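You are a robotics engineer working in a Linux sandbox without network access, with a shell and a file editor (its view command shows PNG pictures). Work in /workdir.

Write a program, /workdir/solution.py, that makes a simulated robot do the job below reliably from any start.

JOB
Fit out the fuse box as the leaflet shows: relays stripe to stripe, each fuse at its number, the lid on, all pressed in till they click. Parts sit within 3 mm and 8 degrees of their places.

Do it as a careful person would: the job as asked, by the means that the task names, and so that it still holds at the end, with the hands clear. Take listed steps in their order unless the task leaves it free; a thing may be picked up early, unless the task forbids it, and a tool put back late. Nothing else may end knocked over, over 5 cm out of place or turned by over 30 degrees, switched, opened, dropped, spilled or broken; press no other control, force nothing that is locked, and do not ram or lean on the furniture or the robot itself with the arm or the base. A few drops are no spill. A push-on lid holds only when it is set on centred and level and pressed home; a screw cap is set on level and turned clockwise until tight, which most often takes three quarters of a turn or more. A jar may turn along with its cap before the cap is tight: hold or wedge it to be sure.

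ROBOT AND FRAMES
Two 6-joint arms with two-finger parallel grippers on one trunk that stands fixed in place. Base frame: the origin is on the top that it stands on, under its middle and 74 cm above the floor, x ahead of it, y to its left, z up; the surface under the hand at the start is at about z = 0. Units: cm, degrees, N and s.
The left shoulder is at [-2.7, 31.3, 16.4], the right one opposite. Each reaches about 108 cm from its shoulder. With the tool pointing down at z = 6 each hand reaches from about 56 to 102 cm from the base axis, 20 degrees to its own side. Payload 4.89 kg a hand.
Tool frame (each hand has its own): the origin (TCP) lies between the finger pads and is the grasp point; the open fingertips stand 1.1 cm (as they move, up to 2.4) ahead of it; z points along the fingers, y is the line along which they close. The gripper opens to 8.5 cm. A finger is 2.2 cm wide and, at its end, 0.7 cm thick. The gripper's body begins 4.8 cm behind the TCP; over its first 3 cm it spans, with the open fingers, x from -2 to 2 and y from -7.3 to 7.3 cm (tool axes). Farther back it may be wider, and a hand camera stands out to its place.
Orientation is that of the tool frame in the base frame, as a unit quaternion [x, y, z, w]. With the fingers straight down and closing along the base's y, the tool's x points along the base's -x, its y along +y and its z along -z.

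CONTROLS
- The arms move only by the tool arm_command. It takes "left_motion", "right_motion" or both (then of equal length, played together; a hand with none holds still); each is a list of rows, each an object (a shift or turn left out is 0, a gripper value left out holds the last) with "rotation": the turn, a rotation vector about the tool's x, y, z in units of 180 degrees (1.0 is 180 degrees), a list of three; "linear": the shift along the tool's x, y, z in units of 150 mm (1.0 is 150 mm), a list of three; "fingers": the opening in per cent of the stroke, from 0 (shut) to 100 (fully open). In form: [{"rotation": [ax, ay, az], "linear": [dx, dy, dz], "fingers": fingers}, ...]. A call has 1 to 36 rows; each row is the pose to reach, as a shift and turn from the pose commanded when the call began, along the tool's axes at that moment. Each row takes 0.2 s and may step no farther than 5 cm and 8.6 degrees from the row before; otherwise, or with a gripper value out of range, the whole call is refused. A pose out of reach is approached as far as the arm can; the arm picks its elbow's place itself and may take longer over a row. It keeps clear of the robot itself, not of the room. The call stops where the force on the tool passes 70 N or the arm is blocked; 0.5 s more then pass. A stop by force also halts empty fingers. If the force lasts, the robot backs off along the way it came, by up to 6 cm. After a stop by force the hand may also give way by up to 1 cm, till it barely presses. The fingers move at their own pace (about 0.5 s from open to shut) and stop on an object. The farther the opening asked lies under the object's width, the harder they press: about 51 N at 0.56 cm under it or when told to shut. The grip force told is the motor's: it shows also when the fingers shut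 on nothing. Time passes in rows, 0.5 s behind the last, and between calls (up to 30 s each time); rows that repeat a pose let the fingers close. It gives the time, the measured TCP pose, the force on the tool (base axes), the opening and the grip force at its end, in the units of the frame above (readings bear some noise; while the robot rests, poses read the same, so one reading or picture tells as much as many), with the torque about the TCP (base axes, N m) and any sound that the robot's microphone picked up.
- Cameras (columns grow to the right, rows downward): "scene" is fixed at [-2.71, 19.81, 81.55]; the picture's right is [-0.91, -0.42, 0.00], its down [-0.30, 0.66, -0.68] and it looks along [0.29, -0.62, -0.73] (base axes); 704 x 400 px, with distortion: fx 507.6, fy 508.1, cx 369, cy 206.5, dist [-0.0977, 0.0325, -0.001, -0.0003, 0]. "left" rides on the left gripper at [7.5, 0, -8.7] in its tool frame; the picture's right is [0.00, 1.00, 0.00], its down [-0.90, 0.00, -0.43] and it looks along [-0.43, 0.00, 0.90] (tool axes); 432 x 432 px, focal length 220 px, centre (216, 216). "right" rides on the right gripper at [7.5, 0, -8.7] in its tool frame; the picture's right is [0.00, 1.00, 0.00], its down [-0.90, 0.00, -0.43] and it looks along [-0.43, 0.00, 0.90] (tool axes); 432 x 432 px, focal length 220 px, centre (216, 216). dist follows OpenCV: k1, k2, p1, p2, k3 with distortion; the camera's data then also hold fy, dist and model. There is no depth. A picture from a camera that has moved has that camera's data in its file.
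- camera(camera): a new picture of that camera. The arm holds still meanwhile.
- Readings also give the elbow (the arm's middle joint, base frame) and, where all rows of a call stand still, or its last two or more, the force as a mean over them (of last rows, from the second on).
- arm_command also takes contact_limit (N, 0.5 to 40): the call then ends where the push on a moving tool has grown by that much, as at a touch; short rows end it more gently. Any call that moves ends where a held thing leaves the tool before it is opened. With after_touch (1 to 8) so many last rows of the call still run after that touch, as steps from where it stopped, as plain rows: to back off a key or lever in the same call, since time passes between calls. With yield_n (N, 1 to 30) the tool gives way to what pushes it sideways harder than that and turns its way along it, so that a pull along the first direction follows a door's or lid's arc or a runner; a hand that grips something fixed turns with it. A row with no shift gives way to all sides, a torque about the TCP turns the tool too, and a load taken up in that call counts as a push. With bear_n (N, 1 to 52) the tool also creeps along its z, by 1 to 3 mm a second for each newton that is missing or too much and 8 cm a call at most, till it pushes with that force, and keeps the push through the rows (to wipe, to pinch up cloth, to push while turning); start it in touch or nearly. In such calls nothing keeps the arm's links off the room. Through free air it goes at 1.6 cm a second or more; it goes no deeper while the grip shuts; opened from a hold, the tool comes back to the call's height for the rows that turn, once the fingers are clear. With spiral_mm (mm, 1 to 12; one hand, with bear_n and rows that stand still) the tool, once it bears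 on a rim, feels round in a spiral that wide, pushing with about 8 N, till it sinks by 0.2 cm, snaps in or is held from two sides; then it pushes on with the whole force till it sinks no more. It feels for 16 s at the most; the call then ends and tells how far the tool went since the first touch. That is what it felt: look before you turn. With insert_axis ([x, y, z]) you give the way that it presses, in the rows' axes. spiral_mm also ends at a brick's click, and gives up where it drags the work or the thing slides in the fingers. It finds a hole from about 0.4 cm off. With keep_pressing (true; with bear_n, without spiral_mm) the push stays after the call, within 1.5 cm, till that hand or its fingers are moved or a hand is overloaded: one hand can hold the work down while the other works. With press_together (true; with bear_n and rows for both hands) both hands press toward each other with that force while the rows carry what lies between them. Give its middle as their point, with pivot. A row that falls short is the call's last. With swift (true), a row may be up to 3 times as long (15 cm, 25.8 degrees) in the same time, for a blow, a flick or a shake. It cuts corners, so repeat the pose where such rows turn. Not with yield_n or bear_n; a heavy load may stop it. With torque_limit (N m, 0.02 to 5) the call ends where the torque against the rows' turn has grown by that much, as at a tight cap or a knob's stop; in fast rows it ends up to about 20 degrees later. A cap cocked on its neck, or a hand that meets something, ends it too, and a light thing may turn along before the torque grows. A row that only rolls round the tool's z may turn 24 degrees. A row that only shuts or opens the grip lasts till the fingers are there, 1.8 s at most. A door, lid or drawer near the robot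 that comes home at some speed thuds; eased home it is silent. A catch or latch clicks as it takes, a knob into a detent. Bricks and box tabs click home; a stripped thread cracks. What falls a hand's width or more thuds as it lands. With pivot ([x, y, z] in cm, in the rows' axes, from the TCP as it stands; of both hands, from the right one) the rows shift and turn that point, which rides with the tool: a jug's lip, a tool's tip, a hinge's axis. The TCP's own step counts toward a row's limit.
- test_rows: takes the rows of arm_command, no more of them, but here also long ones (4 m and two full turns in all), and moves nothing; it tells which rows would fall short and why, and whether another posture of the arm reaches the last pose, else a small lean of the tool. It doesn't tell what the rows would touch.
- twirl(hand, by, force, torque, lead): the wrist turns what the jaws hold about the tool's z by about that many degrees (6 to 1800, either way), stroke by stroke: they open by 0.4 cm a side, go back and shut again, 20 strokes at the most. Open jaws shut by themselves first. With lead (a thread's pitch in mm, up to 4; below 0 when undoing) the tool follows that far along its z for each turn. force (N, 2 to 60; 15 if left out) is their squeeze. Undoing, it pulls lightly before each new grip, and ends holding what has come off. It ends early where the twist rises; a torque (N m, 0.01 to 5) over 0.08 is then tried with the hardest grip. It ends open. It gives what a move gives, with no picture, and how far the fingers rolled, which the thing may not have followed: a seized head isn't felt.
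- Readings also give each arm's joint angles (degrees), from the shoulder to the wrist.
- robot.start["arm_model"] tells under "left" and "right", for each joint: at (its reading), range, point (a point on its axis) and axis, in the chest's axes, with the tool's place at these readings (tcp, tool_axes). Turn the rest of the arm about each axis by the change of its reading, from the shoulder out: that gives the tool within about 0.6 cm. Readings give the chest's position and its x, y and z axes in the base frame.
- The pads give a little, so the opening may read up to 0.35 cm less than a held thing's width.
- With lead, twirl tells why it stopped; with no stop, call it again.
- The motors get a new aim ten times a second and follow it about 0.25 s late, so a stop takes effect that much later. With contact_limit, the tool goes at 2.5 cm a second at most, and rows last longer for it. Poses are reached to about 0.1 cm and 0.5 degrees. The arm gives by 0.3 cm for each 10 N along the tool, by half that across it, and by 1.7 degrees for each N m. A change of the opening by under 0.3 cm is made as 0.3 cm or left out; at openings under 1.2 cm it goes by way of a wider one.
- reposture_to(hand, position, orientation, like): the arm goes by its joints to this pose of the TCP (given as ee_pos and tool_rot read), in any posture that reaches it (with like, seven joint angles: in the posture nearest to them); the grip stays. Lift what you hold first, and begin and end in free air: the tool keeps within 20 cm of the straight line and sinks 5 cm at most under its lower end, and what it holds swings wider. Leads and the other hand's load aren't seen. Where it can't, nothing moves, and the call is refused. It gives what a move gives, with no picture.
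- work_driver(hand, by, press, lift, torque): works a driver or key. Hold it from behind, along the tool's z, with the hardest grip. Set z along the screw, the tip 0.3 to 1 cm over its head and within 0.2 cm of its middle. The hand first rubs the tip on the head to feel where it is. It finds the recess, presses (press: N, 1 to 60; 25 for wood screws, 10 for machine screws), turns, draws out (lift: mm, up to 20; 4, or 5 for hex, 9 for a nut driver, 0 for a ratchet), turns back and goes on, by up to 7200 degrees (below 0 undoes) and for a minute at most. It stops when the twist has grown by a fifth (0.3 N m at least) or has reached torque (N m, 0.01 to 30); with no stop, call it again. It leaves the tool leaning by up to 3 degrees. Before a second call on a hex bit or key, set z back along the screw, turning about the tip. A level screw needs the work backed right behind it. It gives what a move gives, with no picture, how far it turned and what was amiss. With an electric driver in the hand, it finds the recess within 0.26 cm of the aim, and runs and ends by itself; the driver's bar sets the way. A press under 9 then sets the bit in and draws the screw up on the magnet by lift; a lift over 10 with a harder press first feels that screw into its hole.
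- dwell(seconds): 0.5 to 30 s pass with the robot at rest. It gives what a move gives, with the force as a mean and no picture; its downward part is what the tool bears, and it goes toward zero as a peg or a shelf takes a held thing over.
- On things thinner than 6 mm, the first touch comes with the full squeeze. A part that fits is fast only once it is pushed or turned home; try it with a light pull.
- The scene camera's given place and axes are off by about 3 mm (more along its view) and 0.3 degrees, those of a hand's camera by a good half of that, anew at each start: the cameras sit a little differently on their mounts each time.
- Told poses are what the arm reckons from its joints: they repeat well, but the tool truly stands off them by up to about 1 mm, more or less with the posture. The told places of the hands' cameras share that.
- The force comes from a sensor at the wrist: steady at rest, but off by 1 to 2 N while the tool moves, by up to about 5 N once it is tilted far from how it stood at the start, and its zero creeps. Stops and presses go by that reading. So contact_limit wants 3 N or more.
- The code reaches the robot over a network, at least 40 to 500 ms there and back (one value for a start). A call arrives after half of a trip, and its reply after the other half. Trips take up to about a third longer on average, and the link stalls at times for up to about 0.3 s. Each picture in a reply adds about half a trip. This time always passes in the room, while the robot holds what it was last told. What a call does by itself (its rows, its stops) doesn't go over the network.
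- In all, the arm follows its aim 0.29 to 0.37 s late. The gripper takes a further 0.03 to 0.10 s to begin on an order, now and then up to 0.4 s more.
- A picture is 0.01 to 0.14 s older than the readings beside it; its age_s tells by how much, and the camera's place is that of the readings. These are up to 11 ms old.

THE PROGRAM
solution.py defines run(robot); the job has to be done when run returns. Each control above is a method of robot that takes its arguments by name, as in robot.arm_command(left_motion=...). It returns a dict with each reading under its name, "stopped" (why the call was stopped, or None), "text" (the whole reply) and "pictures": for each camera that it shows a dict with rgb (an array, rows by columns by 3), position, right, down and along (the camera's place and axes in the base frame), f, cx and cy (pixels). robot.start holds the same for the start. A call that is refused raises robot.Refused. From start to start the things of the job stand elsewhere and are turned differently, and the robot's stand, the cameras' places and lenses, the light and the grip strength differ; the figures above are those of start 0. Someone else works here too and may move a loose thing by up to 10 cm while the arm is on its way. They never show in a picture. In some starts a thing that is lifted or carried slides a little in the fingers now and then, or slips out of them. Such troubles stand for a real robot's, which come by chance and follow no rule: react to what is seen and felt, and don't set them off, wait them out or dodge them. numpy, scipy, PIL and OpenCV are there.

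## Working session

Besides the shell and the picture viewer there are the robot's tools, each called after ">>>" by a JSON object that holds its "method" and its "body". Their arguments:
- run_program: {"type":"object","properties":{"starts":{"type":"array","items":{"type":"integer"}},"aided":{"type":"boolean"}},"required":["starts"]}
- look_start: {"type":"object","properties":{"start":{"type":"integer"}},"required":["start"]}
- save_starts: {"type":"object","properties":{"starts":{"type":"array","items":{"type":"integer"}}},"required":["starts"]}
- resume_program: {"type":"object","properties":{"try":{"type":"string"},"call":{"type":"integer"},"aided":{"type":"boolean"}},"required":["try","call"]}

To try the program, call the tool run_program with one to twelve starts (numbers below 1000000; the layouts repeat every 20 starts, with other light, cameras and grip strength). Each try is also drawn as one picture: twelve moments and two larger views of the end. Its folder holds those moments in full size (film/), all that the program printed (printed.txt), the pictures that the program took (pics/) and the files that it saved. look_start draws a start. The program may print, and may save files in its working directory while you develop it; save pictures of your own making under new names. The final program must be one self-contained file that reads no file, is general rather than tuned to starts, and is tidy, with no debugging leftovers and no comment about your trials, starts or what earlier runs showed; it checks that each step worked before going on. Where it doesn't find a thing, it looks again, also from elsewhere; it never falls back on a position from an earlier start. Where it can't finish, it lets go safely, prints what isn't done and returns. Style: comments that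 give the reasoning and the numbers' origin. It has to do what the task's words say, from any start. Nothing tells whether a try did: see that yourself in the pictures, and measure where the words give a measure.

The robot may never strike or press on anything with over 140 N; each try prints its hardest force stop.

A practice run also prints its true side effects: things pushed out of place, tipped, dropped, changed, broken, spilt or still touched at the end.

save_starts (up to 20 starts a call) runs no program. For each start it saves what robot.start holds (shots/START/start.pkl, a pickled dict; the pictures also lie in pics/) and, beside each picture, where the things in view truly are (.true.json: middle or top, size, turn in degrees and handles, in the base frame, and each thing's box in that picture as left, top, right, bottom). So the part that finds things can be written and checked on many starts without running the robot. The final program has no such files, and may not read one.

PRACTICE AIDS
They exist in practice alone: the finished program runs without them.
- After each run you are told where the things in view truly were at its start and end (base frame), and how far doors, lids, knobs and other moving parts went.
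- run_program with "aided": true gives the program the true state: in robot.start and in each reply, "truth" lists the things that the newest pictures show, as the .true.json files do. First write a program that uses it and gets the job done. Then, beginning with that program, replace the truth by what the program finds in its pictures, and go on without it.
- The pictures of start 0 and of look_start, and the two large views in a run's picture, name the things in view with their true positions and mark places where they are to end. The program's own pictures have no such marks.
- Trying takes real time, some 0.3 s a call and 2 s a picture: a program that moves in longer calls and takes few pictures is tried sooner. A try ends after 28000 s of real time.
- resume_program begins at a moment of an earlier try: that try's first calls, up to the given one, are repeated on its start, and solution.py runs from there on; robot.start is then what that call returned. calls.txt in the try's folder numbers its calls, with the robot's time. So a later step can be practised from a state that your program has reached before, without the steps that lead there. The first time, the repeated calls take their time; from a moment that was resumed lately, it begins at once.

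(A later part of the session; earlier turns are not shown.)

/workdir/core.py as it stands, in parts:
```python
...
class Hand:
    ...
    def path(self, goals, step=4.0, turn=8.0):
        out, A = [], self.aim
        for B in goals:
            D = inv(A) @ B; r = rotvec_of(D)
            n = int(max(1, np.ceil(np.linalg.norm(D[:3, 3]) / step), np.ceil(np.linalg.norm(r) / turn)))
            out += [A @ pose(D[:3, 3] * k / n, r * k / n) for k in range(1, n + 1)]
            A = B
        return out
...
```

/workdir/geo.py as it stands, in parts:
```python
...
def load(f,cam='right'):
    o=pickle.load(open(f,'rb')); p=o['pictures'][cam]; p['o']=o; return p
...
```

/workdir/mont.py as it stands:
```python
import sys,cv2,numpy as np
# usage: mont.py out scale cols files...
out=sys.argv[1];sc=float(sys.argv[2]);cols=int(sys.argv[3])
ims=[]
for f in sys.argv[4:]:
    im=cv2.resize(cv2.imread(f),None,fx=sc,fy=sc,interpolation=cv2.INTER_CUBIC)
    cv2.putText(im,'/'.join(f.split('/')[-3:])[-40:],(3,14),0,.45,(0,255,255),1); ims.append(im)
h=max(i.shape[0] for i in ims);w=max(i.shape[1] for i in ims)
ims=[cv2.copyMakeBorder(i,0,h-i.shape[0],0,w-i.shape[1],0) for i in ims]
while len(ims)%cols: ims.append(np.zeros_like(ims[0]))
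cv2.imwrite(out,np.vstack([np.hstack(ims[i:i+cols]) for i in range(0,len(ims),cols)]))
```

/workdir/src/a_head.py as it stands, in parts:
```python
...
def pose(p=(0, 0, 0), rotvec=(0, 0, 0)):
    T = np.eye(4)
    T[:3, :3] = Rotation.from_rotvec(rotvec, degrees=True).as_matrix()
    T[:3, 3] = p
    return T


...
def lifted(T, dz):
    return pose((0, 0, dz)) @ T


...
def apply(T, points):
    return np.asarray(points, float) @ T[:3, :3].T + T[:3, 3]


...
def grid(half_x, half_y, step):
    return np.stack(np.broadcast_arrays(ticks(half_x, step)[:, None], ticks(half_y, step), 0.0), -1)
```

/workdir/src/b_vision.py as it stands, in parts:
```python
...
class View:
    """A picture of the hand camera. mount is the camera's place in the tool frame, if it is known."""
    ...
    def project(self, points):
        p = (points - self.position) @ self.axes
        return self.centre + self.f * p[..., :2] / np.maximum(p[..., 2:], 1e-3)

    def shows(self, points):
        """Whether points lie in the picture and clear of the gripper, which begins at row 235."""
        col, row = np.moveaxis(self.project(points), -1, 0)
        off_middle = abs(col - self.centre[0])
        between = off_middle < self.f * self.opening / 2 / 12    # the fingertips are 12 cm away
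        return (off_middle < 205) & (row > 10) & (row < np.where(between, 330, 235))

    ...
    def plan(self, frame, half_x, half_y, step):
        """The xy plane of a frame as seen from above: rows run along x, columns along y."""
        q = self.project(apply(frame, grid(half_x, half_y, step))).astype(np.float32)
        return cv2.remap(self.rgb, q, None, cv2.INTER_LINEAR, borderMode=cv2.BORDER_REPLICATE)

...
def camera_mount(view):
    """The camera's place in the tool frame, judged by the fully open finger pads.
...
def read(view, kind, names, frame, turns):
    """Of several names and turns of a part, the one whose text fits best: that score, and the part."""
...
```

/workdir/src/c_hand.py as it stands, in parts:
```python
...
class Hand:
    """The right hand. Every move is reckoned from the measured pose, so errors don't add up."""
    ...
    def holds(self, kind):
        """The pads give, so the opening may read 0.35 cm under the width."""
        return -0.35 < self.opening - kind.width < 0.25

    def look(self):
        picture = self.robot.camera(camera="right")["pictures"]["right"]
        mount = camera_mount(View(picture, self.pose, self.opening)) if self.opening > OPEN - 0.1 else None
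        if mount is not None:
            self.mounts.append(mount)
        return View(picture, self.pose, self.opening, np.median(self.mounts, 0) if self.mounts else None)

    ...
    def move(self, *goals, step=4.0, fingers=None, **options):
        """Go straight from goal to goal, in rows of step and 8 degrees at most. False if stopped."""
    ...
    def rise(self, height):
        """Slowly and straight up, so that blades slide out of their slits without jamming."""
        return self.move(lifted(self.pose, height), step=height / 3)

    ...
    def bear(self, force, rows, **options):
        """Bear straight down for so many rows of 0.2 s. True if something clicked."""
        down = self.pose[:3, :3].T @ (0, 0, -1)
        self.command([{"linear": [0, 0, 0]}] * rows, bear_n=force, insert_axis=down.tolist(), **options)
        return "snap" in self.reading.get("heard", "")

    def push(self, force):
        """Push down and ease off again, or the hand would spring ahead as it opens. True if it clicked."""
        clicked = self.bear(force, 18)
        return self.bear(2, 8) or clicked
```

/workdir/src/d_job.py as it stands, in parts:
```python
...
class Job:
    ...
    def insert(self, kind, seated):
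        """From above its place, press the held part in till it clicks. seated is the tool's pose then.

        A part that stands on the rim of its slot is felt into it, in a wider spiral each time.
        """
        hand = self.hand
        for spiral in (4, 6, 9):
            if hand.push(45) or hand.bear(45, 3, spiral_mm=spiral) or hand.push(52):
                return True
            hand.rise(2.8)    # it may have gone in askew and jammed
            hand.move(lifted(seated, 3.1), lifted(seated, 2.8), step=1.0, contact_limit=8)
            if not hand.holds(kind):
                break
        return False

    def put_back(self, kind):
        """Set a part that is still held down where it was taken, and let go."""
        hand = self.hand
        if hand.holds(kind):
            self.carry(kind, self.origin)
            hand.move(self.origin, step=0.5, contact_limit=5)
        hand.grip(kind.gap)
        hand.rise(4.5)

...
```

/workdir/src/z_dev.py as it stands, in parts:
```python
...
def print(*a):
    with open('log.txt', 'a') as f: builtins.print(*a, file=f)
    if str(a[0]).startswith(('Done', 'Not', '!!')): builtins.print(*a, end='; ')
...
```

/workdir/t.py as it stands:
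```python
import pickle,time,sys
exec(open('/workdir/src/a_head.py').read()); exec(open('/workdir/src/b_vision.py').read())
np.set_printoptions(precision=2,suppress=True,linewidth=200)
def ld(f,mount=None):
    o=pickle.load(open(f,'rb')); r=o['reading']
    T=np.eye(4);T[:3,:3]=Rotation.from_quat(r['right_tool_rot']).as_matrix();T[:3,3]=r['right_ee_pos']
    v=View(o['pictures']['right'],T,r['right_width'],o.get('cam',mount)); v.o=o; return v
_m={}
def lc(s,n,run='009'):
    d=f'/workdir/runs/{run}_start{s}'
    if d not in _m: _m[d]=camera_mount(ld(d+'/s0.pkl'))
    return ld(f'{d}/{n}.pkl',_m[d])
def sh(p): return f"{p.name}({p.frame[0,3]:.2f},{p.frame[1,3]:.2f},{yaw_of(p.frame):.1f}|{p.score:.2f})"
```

View /tmp/m.png

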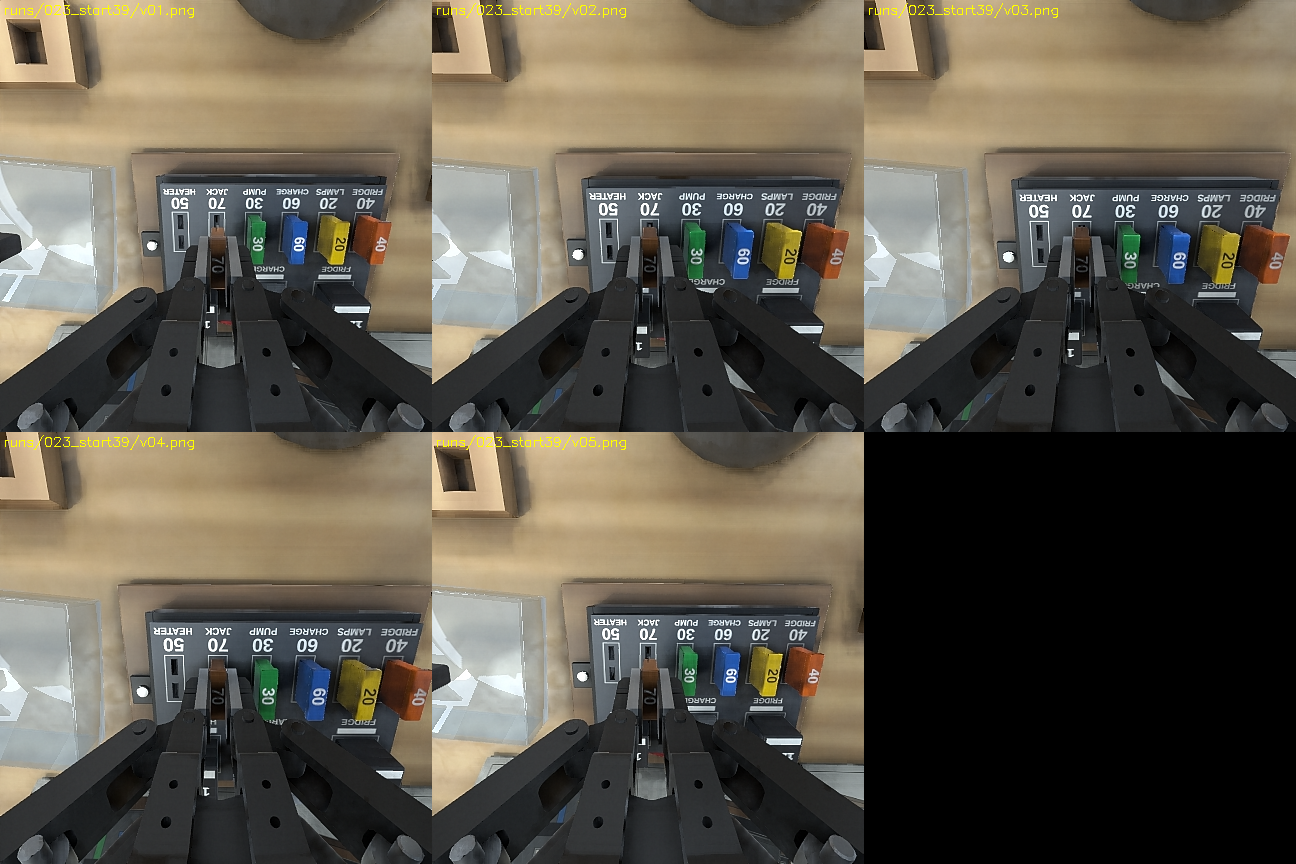

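```bash
cd /workdir && cat > src/x_exp.py <<'E'
def run(robot):
    hand = Hand(robot)
    def snap(tag):
        r = robot.camera(camera="right"); v = hand.look()
        print('##', tag, hand.pose[:3, 3], [t for t in r.get('truth', []) if 'brown' in str(t.get('name'))])
    snap('after push')
    hand.rise(3.1); snap('risen')
E
cat src/a_head.py src/b_vision.py src/c_hand.py src/d_job.py src/z_dev.py src/x_exp.py > solution.py; python3 -m py_compile solution.py
```

```text
(no output)
```

>>> {"method": "resume_program", "body": {"try": "022_start39", "call": 128, "aided": true}}

```text
start 39: the program ran to its end; ended at 285 s after 5 calls; force stops 0; side effects: fb fuse is still touched; picture: runs/024_start39/film.png
truly, at the start (base frame, cm): orange fuse middle [16.9, -27.3, 2.3], turned -90.0 degrees; yellow fuse middle [16.9, -17.7, 2.3], turned -90.0 degrees; blue fuse middle [23.1, -22.5, 2.3], turned -90.0 degrees; green fuse middle [16.9, -22.5, 2.3], turned -90.0 degrees; brown fuse middle [23.1, -27.3, 2.3], turned -90.0 degrees; red fuse middle [23.1, -17.7, 2.3], turned -90.0 degrees; black relay middle [14.5, -62.5, 2.6], turned -90.0 degrees; grey relay middle [14.5, -74.5, 2.6], turned -90.0 degrees; black relay middle [14.5, -68.5, 2.6], turned -90.0 degrees; fuse box lid middle [28.5, -67.1, 3.3], turned -96.0 degrees; ball mast middle [26.5, 3.0, 5.3], turned -90.0 degrees; brass finial middle [27.5, 10.0, 2.1], turned -90.0 degrees; vane arrow middle [35.0, 19.5, 2.5], turned -90.0 degrees; vane bearing middle [18.5, 3.0, 0.5], turned -90.0 degrees; east arm middle [27.9, 24.2, 4.3], turned -90.0 degrees; compass cover middle [20.0, 10.0, 0.6], turned -90.0 degrees
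truly, at the end (base frame, cm): orange fuse middle [27.8, -38.2, 4.9], turned -90.0 degrees; yellow fuse middle [27.8, -40.9, 4.9], turned -90.0 degrees; blue fuse middle [27.8, -43.6, 4.9], turned -90.0 degrees; green fuse middle [27.8, -46.4, 4.9], turned -90.0 degrees; brown fuse middle [27.9, -49.0, 7.9], turned -90.0 degrees; red fuse middle [23.1, -17.7, 2.3], turned -90.0 degrees; black relay middle [33.5, -39.6, 5.2], turned -90.0 degrees; grey relay middle [33.5, -45.0, 5.2], turned -90.0 degrees; black relay middle [33.5, -50.4, 5.2], turned -90.0 degrees; fuse box lid middle [28.5, -67.1, 3.3], turned -96.0 degrees; leaflet middle [50.0, -45.2, 13.3], turned -91.0 degrees; vane arrow middle [35.0, 19.5, 2.5], turned -90.0 degrees; east arm middle [27.9, 24.2, 4.3], turned -90.0 degrees; brass finial middle [27.5, 10.0, 2.1], turned -90.0 degrees; ball mast middle [26.5, 3.0, 5.3], turned -90.0 degrees; west arm middle [22.3, 23.3, 4.3], turned -90.0 degrees
```

```bash
cd /workdir && cut -c1-420 runs/024_start39/log.txt; python3 mont.py /tmp/m.png 1.5 2 runs/024_start39/v0[1-2].png
```

```text
  look v01 [ 28.11 -49.03   7.26] 
## after push [ 28.11 -49.03   7.26] [{'name': 'brown fuse', 'centre': [27.8, -49.1, 4.9], 'size': [1.0, 3.0, 3.4], 'yaw': -90.0, 'tilt': 0, 'foot_top_z': [3.2, 6.6]}]
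  284s n5 [ 28.15 -48.96  10.3 ] err [ 0.04  0.07 -0.06] F [0.2, -0.7, -0.9] w 0.93  {'heard': 'pop'} 
  look v02 [ 28.15 -48.96  10.3 ] 
## risen [ 28.15 -48.96  10.3 ] [{'name': 'brown fuse', 'centre': [27.9, -49.0, 7.9], 'size': [1.0, 3.0, 3.4], 'yaw': -90.0, 'tilt': 0, 'foot_top_z': [6.2, 9.6]}]
```

View /tmp/m.png

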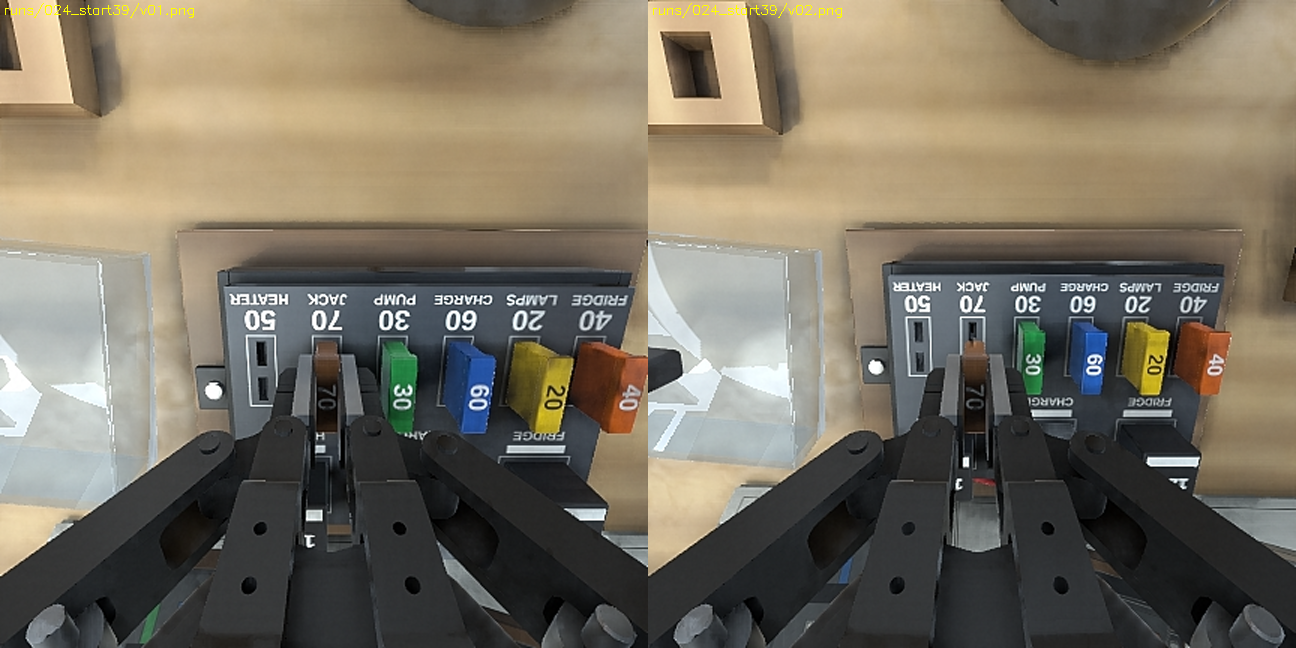

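```bash
cd /workdir && ls runs/022_start39/film; grep -h "n18" runs/02[12]_start*/log.txt runs/018_start*/log.txt | grep -v snap | cut -c1-150; echo; grep -c "n18" runs/02[12]_start*/log.txt | awk -F: '{s+=$2} END {print s}'
```

```text
00_0s.png
01_19s.png
02_69s.png
03_87s.png
04_116s.png
05_141s.png
06_182s.png
07_218s.png
08_272s.png
09_320s.png
10_395s.png
11_457s.png
  65s n18 [ 33.97 -39.67   8.55] err [ 0.03  0.   -1.66] F [-11.3, 0.1, 44.9] w 2.81 ['bear_n']  
  138s n18 [ 33.93 -50.44   8.62] err [ 0.    0.01 -1.71] F [-10.7, 6.4, 44.5] w 2.81 ['bear_n']  
  223s n18 [ 17.24 -67.59   9.12] err [-0.11  0.   -0.06] F [0.5, 0.0, 0.4] w 2.0   
  64s n18 [ 33.94 -39.63   8.55] err [ 0.02  0.   -1.64] F [-13.3, 3.1, 44.3] w 2.79 ['bear_n']  
  278s n18 [ 28.14 -49.04   6.96] err [-0.01 -0.05 -3.12] F [-11.2, 6.8, 44.9] w 0.93 ['bear_n']  
  292s n18 [ 28.13 -49.05   6.96] err [ 0.01  0.   -0.01] F [-13.6, 8.5, 53.0] w 0.93 ['bear_n']  
  304s n18 [ 28.14 -49.01   6.97] err [ 0.05  0.02 -3.1 ] F [-11.1, 6.5, 44.6] w 0.93 ['bear_n']  
  317s n18 [ 28.03 -49.05   6.95] err [ 0.01 -0.01 -0.01] F [-13.6, 9.0, 52.9] w 0.93 ['bear_n']  
  328s n18 [ 28.12 -49.05   6.98] err [-0.02  0.01 -3.16] F [-11.6, 6.7, 44.5] w 0.93 ['bear_n']  
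  342s n18 [ 28.05 -49.01   6.96] err [ 0.01 -0.01 -0.01] F [-13.6, 8.1, 53.2] w 0.93 ['bear_n']  
  268s n18 [ 31.44 -71.79  11.71] err [ 0.03  0.01 -0.09] F [0.1, 0.4, -0.5] w 4.48   
  276s n18 [ 32.45 -67.54  11.84] err [0.1  0.03 0.04] F [-0.1, 0.7, -0.2] w 4.49   
  54s n18 [ 33.94 -39.57   8.6 ] err [ 0.05  0.   -1.75] F [-12.5, 2.5, 43.9] w 2.81 ['bear_n']  
  84s n18 [ 34.04 -45.02   8.59] err [ 0.07 -0.02 -1.66] F [-13.1, 5.9, 47.0] w 2.81 ['bear_n']  
  268s n18 [ 30.92 -70.9   11.82] err [-0.05  0.    0.02] F [-0.4, 0.7, 0.2] w 4.49   

155
```

```bash
cd /workdir && python3 mont.py /tmp/m.png 1.0 2 runs/022_start39/film/08_272s.png runs/022_start39/film/09_320s.png; python3 -c "
import cv2; print(cv2.imread('/workdir/runs/022_start39/film/09_320s.png').shape)"; grep -B6 -A8 "!! no click" runs/021_start*/log.txt runs/022_start[2-3][0-8]/log.txt runs/022_start4*/log.txt runs/018*/log.txt | cut -c1-260 | head -70
```

```text
(400, 640, 3)
runs/021_start25/log.txt-  53s n2 [ 14.77 -62.47   4.86] err [0.01 0.   0.01] F [0.1, -0.1, 1.2] w 2.81   
runs/021_start25/log.txt-  55s n4 [ 14.75 -62.43   6.85] err [-0.02  0.04 -0.01] F [0.2, 0.1, -0.4] w 2.81   
runs/021_start25/log.txt-  58s n13 [ 33.76 -39.59  11.03] err [-0.12  0.02  0.07] F [0.3, 0.0, 1.0] w 2.81   
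runs/021_start25/log.txt-  60s n3 [ 33.94 -39.67  10.21] err [ 0.06 -0.06 -0.05] F [-0.3, 0.2, 0.9] w 2.81 ['contact_limit']  
runs/021_start25/log.txt-  65s n18 [ 33.97 -39.67   8.55] err [ 0.03  0.   -1.66] F [-11.3, 0.1, 44.9] w 2.81 ['bear_n']  
runs/021_start25/log.txt-  67s n8 [ 33.93 -39.64   8.51] err [-0.04  0.03 -0.04] F [-0.2, -0.1, 0.7] w 2.81 ['bear_n']  
runs/021_start25/log.txt:!! no click 45
runs/021_start25/log.txt-  76s n3 [ 33.78 -39.55   7.49] err [-0.15  0.09 -1.02] F [0.9, -0.4, 1.9] w 2.81 ['bear_n'] {'went': [-0.02, 0.08, -0.82], 'heard': 'snap'} STOP : it sank and bears again, or is held from two sides; the commanded pose is now the measu
runs/021_start25/log.txt-  78s n2 [ 33.77 -39.55   7.48] err [-0.01  0.   -0.01] F [0.2, -0.2, 1.1] w 4.09   
runs/021_start25/log.txt-  80s n4 [ 33.8  -39.56  11.99] err [ 0.03 -0.01  0.01] F [0.3, 0.0, 0.2] w 4.09   
runs/021_start25/log.txt-  look v06 [ 33.8  -39.56  11.99] 
runs/021_start25/log.txt-    reads black relay(33.49,-39.53,7.0,-0.0|0.89)
runs/021_start25/log.txt-== grey relay
runs/021_start25/log.txt-  plan relay in glare(14.56,-74.45,4.4,-0.0|0.75) lean 10 yaws 0 0
runs/021_start25/log.txt-  85s n14 [ 14.81 -74.43   9.33] err [-0.01  0.02 -0.05] F [0.4, -0.4, 1.4] w 4.09   
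--
runs/021_start25/log.txt-  127s n2 [ 14.71 -68.48   4.92] err [0.   0.   0.01] F [0.3, -0.2, 1.7] w 2.81   
runs/021_start25/log.txt-  129s n4 [ 14.63 -68.48   6.92] err [-0.08  0.    0.  ] F [0.0, -0.1, -0.1] w 2.81   
runs/021_start25/log.txt-  132s n12 [ 33.91 -50.45  11.02] err [ 0.03 -0.04 -0.  ] F [0.1, 0.0, 0.8] w 2.81   
runs/021_start25/log.txt-  134s n3 [ 33.93 -50.45  10.33] err [ 0.05 -0.04  0.01] F [-0.1, 0.3, 0.8] w 2.81 ['contact_limit']  
runs/021_start25/log.txt-  138s n18 [ 33.93 -50.44   8.62] err [ 0.    0.01 -1.71] F [-10.7, 6.4, 44.5] w 2.81 ['bear_n']  
runs/021_start25/log.txt-  141s n8 [ 33.93 -50.44   8.62] err [0. 0. 0.] F [0.4, -0.3, 1.1] w 2.81 ['bear_n']  
runs/021_start25/log.txt:!! no click 45
runs/021_start25/log.txt-  147s n3 [ 33.82 -50.45   7.53] err [-0.11 -0.01 -1.09] F [-0.5, -0.7, 2.8] w 2.81 ['bear_n'] {'went': [-0.11, 0.03, -1.09], 'heard': 'snap'} STOP : it sank and bears again, or is held from two sides; the commanded pose is now the mea
runs/021_start25/log.txt-  149s n2 [ 33.82 -50.45   7.53] err [0. 0. 0.] F [-0.2, -0.1, 1.3] w 4.09   
runs/021_start25/log.txt-  151s n4 [ 33.83 -50.41  11.98] err [ 0.01  0.04 -0.05] F [0.3, 0.3, 0.6] w 4.09   
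runs/021_start25/log.txt-  look v12 [ 33.83 -50.41  11.98] 
runs/021_start25/log.txt-    reads black relay(33.54,-50.38,7.0,-0.0|0.87)
runs/021_start25/log.txt-== fuse 40
runs/021_start25/log.txt-  out of reach
runs/021_start25/log.txt-  out of reach
--
runs/021_start31/log.txt-  53s n2 [ 14.71 -62.46   4.84] err [0.   0.01 0.01] F [-1.3, 0.4, 1.2] w 2.79   
runs/021_start31/log.txt-  55s n5 [ 14.72 -62.43   6.86] err [0.01 0.03 0.02] F [-0.5, -0.1, 0.1] w 2.79   
runs/021_start31/log.txt-  58s n13 [ 33.81 -39.65  11.06] err [-0.06 -0.03  0.12] F [-0.5, 0.5, 0.2] w 2.79   
runs/021_start31/log.txt-  60s n3 [ 33.92 -39.63  10.19] err [ 0.05 -0.01 -0.05] F [-1.0, -0.1, 0.4] w 2.79 ['contact_limit']  
runs/021_start31/log.txt-  64s n18 [ 33.94 -39.63   8.55] err [ 0.02  0.   -1.64] F [-13.3, 3.1, 44.3] w 2.79 ['bear_n']  
runs/021_start31/log.txt-  66s n8 [ 33.94 -39.63   8.55] err [0. 0. 0.] F [-2.1, -0.2, 3.7] w 2.79 ['bear_n']  
runs/021_start31/log.txt:!! no click 45
runs/021_start31/log.txt-  72s n3 [ 33.8  -39.69   7.82] err [-0.14 -0.06 -0.73] F [-0.2, -0.1, 1.8] w 2.79 ['bear_n'] {'went': [-0.14, -0.06, -0.72]} STOP : it sank and bears again, or is held from two sides; the commanded pose is now the measured one
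runs/021_start31/log.txt-  77s n18 [ 33.85 -39.65   7.43] err [ 0.05  0.04 -0.39] F [-14.4, 5.4, 51.6] w 2.79 ['bear_n'] {'heard': 'snap'} 
runs/021_start31/log.txt-  79s n8 [ 33.82 -39.66   7.44] err [-0.03 -0.01  0.01] F [-1.7, 0.3, 4.2] w 2.79 ['bear_n']  
runs/021_start31/log.txt-  80s n2 [ 33.79 -39.68   7.34] err [-0.03 -0.02 -0.1 ] F [-0.6, -0.5, 1.0] w 4.16   
runs/021_start31/log.txt-  82s n4 [ 33.77 -39.67  11.85] err [-0.02  0.01  0.01] F [-0.1, -0.8, 0.5] w 4.16   
runs/021_start31/log.txt-  look v06 [ 33.77 -39.67  11.85] 
runs/021_start31/log.txt-    reads black relay(33.55,-39.65,7.0,-0.0|0.87)
runs/021_start31/log.txt-== grey relay
--
runs/018_start24/log.txt-  43s n2 [ 14.73 -62.53   4.92] err [0.   0.   0.02] F [-0.5, 0.0, 0.6] w 2.81   
runs/018_start24/log.txt-  45s n4 [ 14.76 -62.53   6.89] err [ 0.03 -0.   -0.03] F [-0.1, 0.1, -0.9] w 2.81   
runs/018_start24/log.txt-  48s n13 [ 33.74 -39.59  11.03] err [-0.1  -0.    0.01] F [-0.8, -0.3, -0.3] w 2.81   
runs/018_start24/log.txt-  50s n3 [ 33.89 -39.57  10.35] err [0.05 0.02 0.03] F [-0.5, 0.2, -0.2] w 2.81 ['contact_limit']  
runs/018_start24/log.txt-  54s n18 [ 33.94 -39.57   8.6 ] err [ 0.05  0.   -1.75] F [-12.5, 2.5, 43.9] w 2.81 ['bear_n']  
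runs/018_start24/log.txt-  57s n8 [ 33.94 -39.57   8.6 ] err [0. 0. 0.] F [0.1, -0.4, 0.6] w 2.81 ['bear_n']  
runs/018_start24/log.txt:!! no click 45
runs/018_start24/log.txt-  62s n3 [ 33.83 -39.59   7.55] err [-0.11 -0.02 -1.05] F [-0.8, 0.0, 1.4] w 2.81 ['bear_n'] {'went': [-0.08, -0.03, -1.07], 'heard': 'snap'} STOP : it sank and bears again, or is held from two sides; the commanded pose is now the meas
runs/018_start24/log.txt-  63s n2 [ 33.83 -39.59   7.54] err [ 0.    0.   -0.01] F [-0.2, 0.1, 0.1] w 4.09   
runs/018_start24/log.txt-  65s n4 [ 33.86 -39.58  11.97] err [ 0.03  0.01 -0.07] F [-0.6, 0.1, -0.7] w 4.09   
runs/018_start24/log.txt-  look v06 [ 33.86 -39.58  11.97] 
runs/018_start24/log.txt-== grey relay
runs/018_start24/log.txt-  plan grey relay(14.61,-74.48,4.4,1.0|0.90) lean 10 yaws 1 0
runs/018_start24/log.txt-  68s n14 [ 14.77 -74.49   9.44] err [-0.11 -0.01  0.04] F [-0.1, -0.1, 0.1] w 4.09   
runs/018_start24/log.txt-  look v07 [ 14.77 -74.49   9.44] 
--
runs/018_start24/log.txt-  73s n2 [ 14.79 -74.46   4.9 ] err [0.   0.   0.01] F [-0.3, 0.2, 0.3] w 2.81   
runs/018_start24/log.txt-  75s n4 [ 14.77 -74.46   6.93] err [-0.02  0.    0.03] F [-0.1, 0.3, -1.2] w 2.81   
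runs/018_start24/log.txt-  78s n14 [ 33.99 -45.01  10.94] err [ 0.03 -0.02 -0.06] F [-0.2, 0.1, -0.6] w 2.81   
runs/018_start24/log.txt-  80s n3 [ 33.97 -45.    10.25] err [ 0.01 -0.01 -0.05] F [0.3, -0.5, 0.2] w 2.81 ['contact_limit']  
runs/018_start24/log.txt-  84s n18 [ 34.04 -45.02   8.59] err [ 0.07 -0.02 -1.66] F [-13.1, 5.9, 47.0] w 2.81 ['bear_n']  
runs/018_start24/log.txt-  86s n8 [ 34.01 -45.05   8.58] err [-0.03 -0.03 -0.01] F [-0.6, 0.1, 0.3] w 2.81 ['bear_n']  
```

View /tmp/m.png

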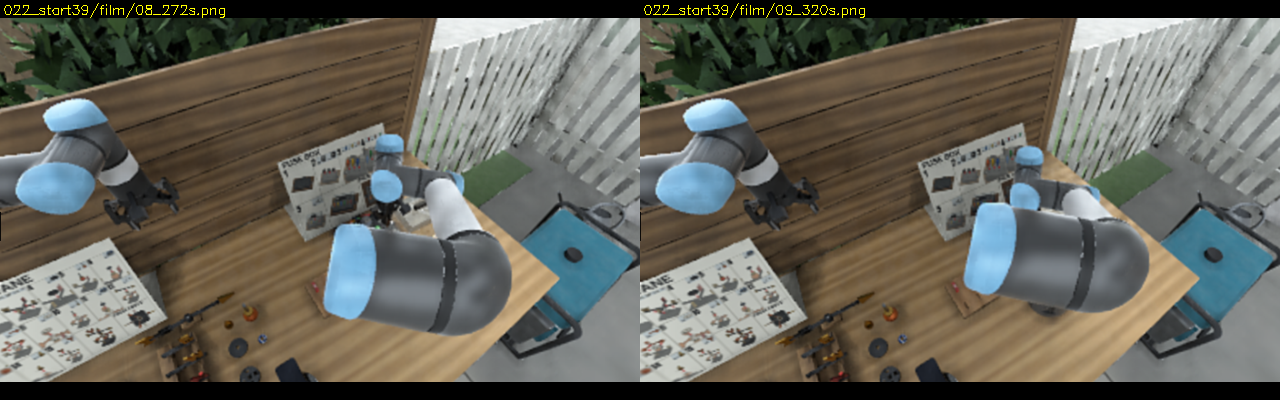

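```bash
cd /workdir && cat > src/x_exp.py <<'E'
def run(robot):
    hand = Hand(robot)
    def snap(tag):
        r = robot.camera(camera="right")
        t = [t for t in r.get('truth', []) if 'brown' in str(t.get('name'))][0]
        print('##', tag, hand.pose[:3, 3], t['centre'], t['tilt'], t['foot_top_z'], 'grip', hand.reading['right_gripper_force'], 'rel', round(hand.pose[2, 3] - t['foot_top_z'][1], 2))
    T = hand.pose
    snap('start')
    hand.move(pose((0, 0.3, 0)) @ T)
    for f in (10, 20, 30, 45):
        hand.bear(f, 18); snap(f'bear {f}')
    hand.bear(2, 8); snap('eased')
    hand.move(pose((0, 0.3, 0)) @ T)
    hand.bear(45, 18); snap('fast 45')
    hand.bear(2, 8); snap('eased')
    hand.bear(45, 3, spiral_mm=4); snap('spiral')
E
cat src/a_head.py src/b_vision.py src/c_hand.py src/d_job.py src/z_dev.py src/x_exp.py > solution.py; python3 -m py_compile solution.py
```

```text
(no output)
```

>>> {"method": "resume_program", "body": {"try": "022_start39", "call": 126, "aided": true}}

```text
start 39: the program ran to its end; ended at 316 s after 19 calls; force stops 0; side effects: fb fuse is still touched; picture: runs/025_start39/film.png
truly, at the start (base frame, cm): orange fuse middle [16.9, -27.3, 2.3], turned -90.0 degrees; yellow fuse middle [16.9, -17.7, 2.3], turned -90.0 degrees; blue fuse middle [23.1, -22.5, 2.3], turned -90.0 degrees; green fuse middle [16.9, -22.5, 2.3], turned -90.0 degrees; brown fuse middle [23.1, -27.3, 2.3], turned -90.0 degrees; red fuse middle [23.1, -17.7, 2.3], turned -90.0 degrees; black relay middle [14.5, -62.5, 2.6], turned -90.0 degrees; grey relay middle [14.5, -74.5, 2.6], turned -90.0 degrees; black relay middle [14.5, -68.5, 2.6], turned -90.0 degrees; fuse box lid middle [28.5, -67.1, 3.3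], turned -96.0 degrees; ball mast middle [26.5, 3.0, 5.3], turned -90.0 degrees; brass finial middle [27.5, 10.0, 2.1], turned -90.0 degrees; vane arrow middle [35.0, 19.5, 2.5], turned -90.0 degrees; vane bearing middle [18.5, 3.0, 0.5], turned -90.0 degrees; east arm middle [27.9, 24.2, 4.3], turned -90.0 degrees; compass cover middle [20.0, 10.0, 0.6], turned -90.0 degrees
truly, at the end (base frame, cm): orange fuse middle [27.8, -38.2, 4.9], turned -90.0 degrees; yellow fuse middle [27.8, -40.9, 4.9], turned -90.0 degrees; blue fuse middle [27.8, -43.6, 4.9], turned -90.0 degrees; green fuse middle [27.8, -46.4, 4.9], turned -90.0 degrees; brown fuse middle [27.8, -49.1, 4.9], turned -90.0 degrees; red fuse middle [23.1, -17.7, 2.3], turned -90.0 degrees; black relay middle [33.5, -39.6, 5.2], turned -90.0 degrees; grey relay middle [33.5, -45.0, 5.2], turned -90.0 degrees; black relay middle [33.5, -50.4, 5.2], turned -90.0 degrees; fuse box lid middle [28.5, -67.1, 3.3], turned -96.0 degrees; leaflet middle [50.0, -45.2, 13.3], turned -91.0 degrees; vane arrow middle [35.0, 19.5, 2.5], turned -90.0 degrees; east arm middle [27.9, 24.2, 4.3], turned -90.0 degrees; brass finial middle [27.5, 10.0, 2.1], turned -90.0 degrees; ball mast middle [26.5, 3.0, 5.3], turned -90.0 degrees; west arm middle [22.3, 23.3, 4.3], turned -90.0 degrees
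```

```bash
cd /workdir && cut -c1-320 runs/025_start39/log.txt
```

```text
## start [ 28.15 -49.01  10.1 ] [27.9, -49.0, 7.7] 0 [6.0, 9.4] grip 55.9 rel 0.7
  276s n2 [ 28.14 -48.63  10.1 ] err [-0.01  0.08  0.  ] F [-0.1, -0.7, -1.2] w 0.93   
  280s n18 [ 28.22 -48.7    8.49] err [ 0.08 -0.07 -1.61] F [0.5, 0.3, 11.4] w 0.93 ['bear_n']  
## bear 10 [ 28.22 -48.7    8.49] [27.9, -48.7, 6.1] 0 [4.4, 7.8] grip 55.4 rel 0.69
  286s n18 [ 28.23 -48.73   8.49] err [ 0.01 -0.03  0.  ] F [-0.9, 1.4, 16.7] w 0.93 ['bear_n']  
## bear 20 [ 28.23 -48.73   8.49] [27.9, -48.7, 6.1] 0 [4.4, 7.8] grip 55.6 rel 0.69
  291s n18 [ 28.23 -48.78   8.48] err [ 0.   -0.05 -0.01] F [-3.7, 1.7, 29.2] w 0.93 ['bear_n']  
## bear 30 [ 28.23 -48.78   8.48] [28.0, -48.8, 6.1] 0 [4.4, 7.8] grip 55.6 rel 0.68
  296s n18 [ 28.25 -48.83   8.45] err [ 0.02 -0.05 -0.03] F [-4.4, 3.1, 42.4] w 0.93 ['bear_n']  
## bear 45 [ 28.25 -48.83   8.45] [28.0, -48.8, 6.1] 0 [4.4, 7.8] grip 55.8 rel 0.65
  299s n8 [ 28.15 -48.73   8.43] err [-0.1   0.1  -0.02] F [1.4, -1.1, 2.0] w 0.93 ['bear_n']  
## eased [ 28.15 -48.73   8.43] [27.9, -48.7, 6.1] 0 [4.4, 7.8] grip 55.7 rel 0.63
  301s n2 [ 28.13 -48.72  10.05] err [-0.02 -0.01 -0.05] F [0.3, -0.4, -1.2] w 0.93   
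  306s n18 [ 28.17 -48.75   8.43] err [ 0.04 -0.03 -1.62] F [-10.0, 5.7, 45.6] w 0.93 ['bear_n']  
## fast 45 [ 28.17 -48.75   8.43] [27.9, -48.7, 6.1] 1 [4.4, 7.8] grip 55.8 rel 0.63
  309s n8 [ 28.16 -48.72   8.43] err [-0.01  0.03  0.  ] F [1.0, -0.4, 2.6] w 0.93 ['bear_n']  
## eased [ 28.16 -48.72   8.43] [27.9, -48.7, 6.1] 1 [4.4, 7.8] grip 56.0 rel 0.63
  315s n3 [ 28.15 -49.04   7.25] err [-0.01 -0.32 -1.18] F [-0.5, 0.4, 2.0] w 0.93 ['bear_n'] {'went': [0.01, -0.33, -1.18], 'heard': 'snap'} STOP : it sank and bears again, or is held from two sides; the commanded pose is now the measured one
## spiral [ 28.15 -49.04   7.25] [27.8, -49.1, 4.9] 1 [3.2, 6.7] grip 55.6 rel 0.55
```

```bash
cd /workdir && python3 - <<'E'
p='src/d_job.py'; s=open(p).read()
old=s[s.index('        A part that stands on the rim of its slot'):s.index('    def put_back')]
new='''        A part that stands on the rim of its slot is felt into it, in a wider spiral each time. If the
        tool gets deeper than seated with no click, the part has given way in the fingers: no use going on.
        """
        hand = self.hand
        for spiral in (4, 6, 9):
            if hand.push(45) or hand.bear(45, 3, spiral_mm=spiral) or hand.push(52):
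                return True
            gave_way = hand.pose[2, 3] < seated[2, 3] - 0.2
            hand.rise(2.8)    # it may have gone in askew and jammed
            hand.move(lifted(seated, 3.1), lifted(seated, 2.8), step=1.0, contact_limit=8)
            if gave_way or not hand.holds(kind):
                break
        return False

'''
s=s.replace(old,new); open(p,'w').write(s)
E
python3 - <<'E'
import sys; sys.path.insert(0,'/workdir')
from t import *
import glob
ims=[]
for d in sorted(glob.glob('/workdir/runs/018_start*')+glob.glob('/workdir/runs/022_start3[5-9]')+glob.glob('/workdir/runs/022_start4[0-2]')):
    im=cv2.imread(d+'/film/00_0s.png'); c=im[95:235,265:425]
    c=cv2.resize(c,None,fx=1.6,fy=1.6,interpolation=cv2.INTER_CUBIC); cv2.putText(c,d[-2:],(2,14),0,0.5,(0,255,255),1); ims.append(c)
cv2.imwrite('/tmp/m.png',np.vstack([np.hstack(ims[i:i+5]) for i in range(0,20,5)]))
E
ls shots | head -3; ls shots/100 shots/100/pics; ls runs/022_start41/pics | head -5
```

```text
0
1
10
shots/100:
pics
start.pkl

shots/100/pics:
000_left.json
000_left.png
000_left.true.json
000_right.json
000_right.png
000_right.true.json
000_scene.json
000_scene.png
000_scene.true.json
000_left.json
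000_left.png
000_right.json
000_right.png
000_scene.json
```

View /tmp/m.png

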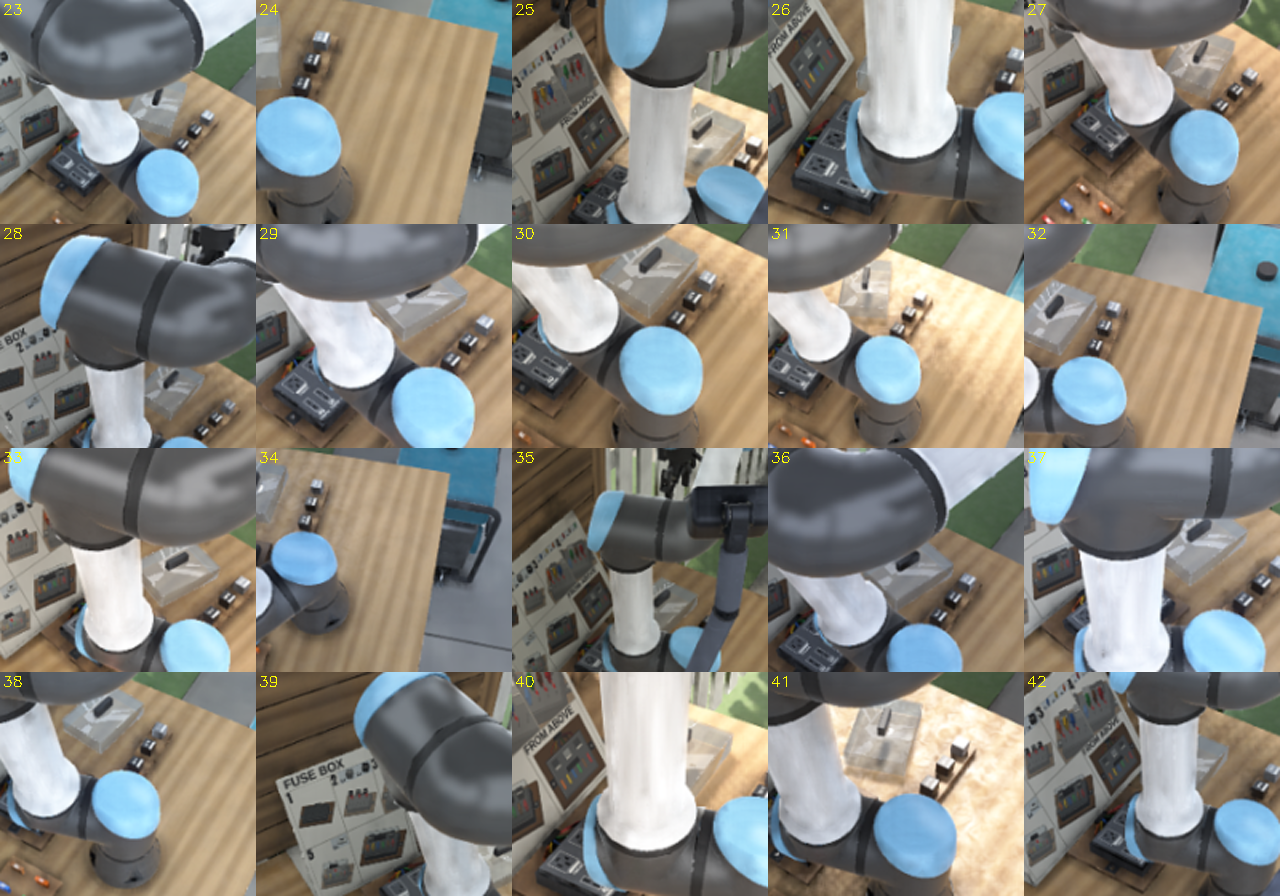

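```bash
cd /workdir && python3 - <<'E'
import sys; sys.path.insert(0,'/workdir')
from t import *
import glob,re
ims=[]
for d in sorted(glob.glob('/workdir/runs/018_start*')+glob.glob('/workdir/runs/022_start3[5-9]')+glob.glob('/workdir/runs/022_start4[0-2]')):
    v=ld(d+'/v03.pkl') if False else None
    # the look above the last relay or the lid shows the leaflet's lower row
    fs=sorted(glob.glob(d+'/v*.pkl'))
    best=None
    fr=pose((44.5,-56,5.5),(0,-54,0))
    for f in fs:
        v=ld(f); pts=apply(fr,grid(6,8,1.0)); q=v.project(pts)
        s=v.shows(pts).mean()**4*np.ptp(q[...,0])*np.ptp(q[...,1])
        if best is None or s>best[0]: best=(s,v)
    c=best[1].plan(fr,6,8,0.065)[::-1,::-1,::-1].clip(0,255).astype(np.uint8).copy()
    cv2.putText(c,d[-2:],(2,14),0,0.5,(0,255,255),1); ims.append(c)
cv2.imwrite('/tmp/m.png',np.vstack([np.hstack(ims[i:i+5]) for i in range(0,20,5)]))
E
```

```text
(no output)
```

View /tmp/m.png

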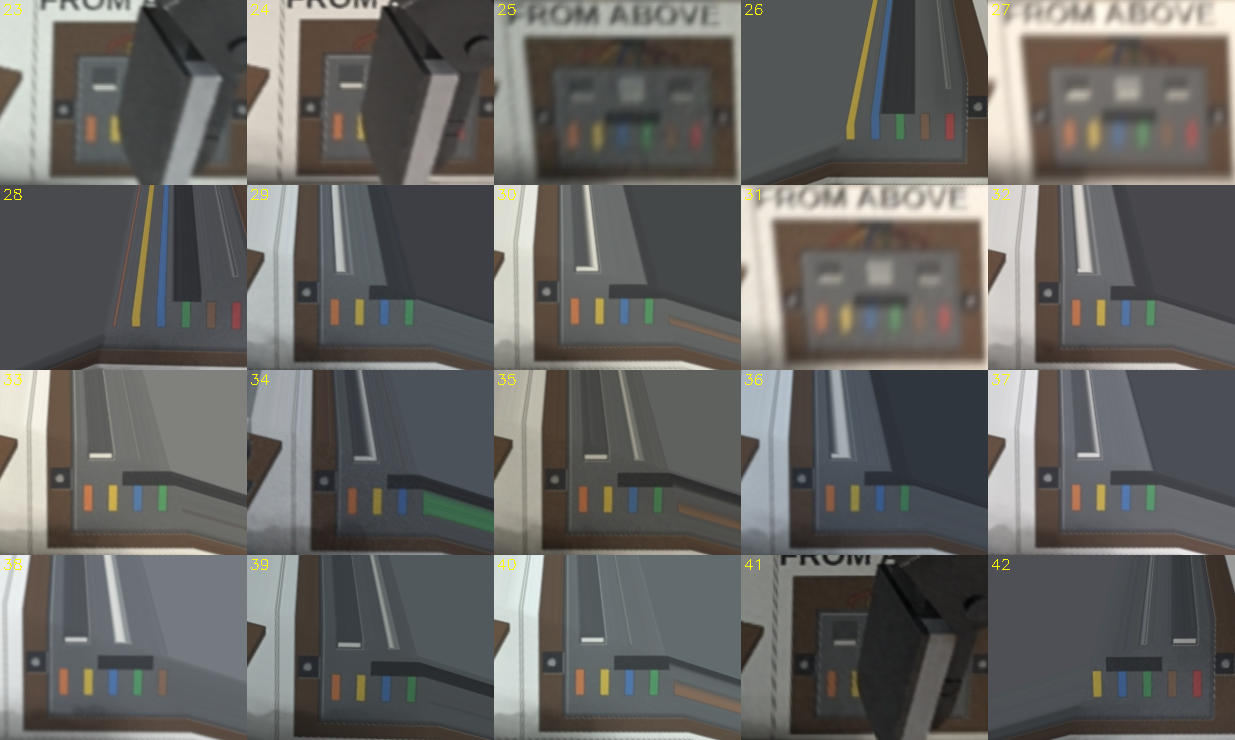

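```bash
cd /workdir && python3 - <<'E'
import sys; sys.path.insert(0,'/workdir')
from t import *
import glob,re,collections
c=collections.Counter()
for d in sorted(glob.glob('runs/02[12]_start*')):
    L=open(d+'/log.txt').read()
    for blk in L.split('== ')[1:]:
        name=blk.split('\n')[0]
        if "'snap'" not in blk: continue
        tail=blk[blk.rindex("'snap'"):]
        n=len(re.findall('look v',tail)); c[n]+=1
        if n>1: print(d,name,re.findall(r'reads (.*)',tail))
        head=blk[:blk.index("'snap'")]
        m=len(re.findall('look v',head))
        if m>(2 if 'grey' in name else 1): print('   pick looks',d,name,m,re.findall(r'reads (\S+ ?\S*?)[(\n]',head))
print(c)
bad=0;tot=0
for d in sorted(glob.glob('runs/02[12]_start*')+glob.glob('runs/018_start*')):
    ms=[camera_mount(View(o['pictures']['right'],ld(f).tool,8.5)) for f in sorted(glob.glob(d+'/v0[1-4].pkl')) for o in [pickle.load(open(f,'rb'))]]
    ok=[m for m in ms if m is not None]
    if len(ok)<4 or np.ptp(ok,axis=0).max()>0.08: print(d,len(ok),np.ptp(ok,axis=0) if ok else None)
E
```

```text
   pick looks runs/021_start25 grey relay 3 ['grey relay', 'grey relay']
   pick looks runs/021_start27 grey relay 6 ['black relay', 'grey relay', 'grey relay']
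runs/021_start27 fuse 20 ['None', 'None', 'None']
   pick looks runs/021_start27 fuse 20 27 ['fuse 60', 'fuse 70', 'fuse 30', 'fuse 50', 'fuse 70', 'fuse 30', 'None', 'None', 'None', 'None', 'None', 'None', 'None', 'None', 'None', 'None', 'None', 'None', 'None', 'fuse 20']
   pick looks runs/021_start31 grey relay 4 ['black relay', 'grey relay', 'grey relay']
   pick looks runs/022_start27 grey relay 4 ['black relay', 'grey relay']
   pick looks runs/022_start36 lid 3 ['lid(27.47,-70.50,6.5,75.0|0.81)', 'lid(28.09,-70.70,6.5,70.0|0.82)']
   pick looks runs/022_start37 grey relay 3 ['black relay', 'grey relay', 'grey relay']
   pick looks runs/022_start39 fuse 70 4 ['fuse 70', 'fuse 50', 'fuse 70']
   pick looks runs/022_start40 grey relay 3 ['grey relay']
   pick looks runs/022_start41 black relay 2 ['grey relay', 'black relay']
runs/022_start41 lid ['None', 'None', 'None']
   pick looks runs/022_start43 lid 9 ['None', 'None', 'None', 'None', 'None', 'None', 'lid(29.67,-76.67,6.5,111.0|0.87)']
Counter({1: 143, 3: 2})
```

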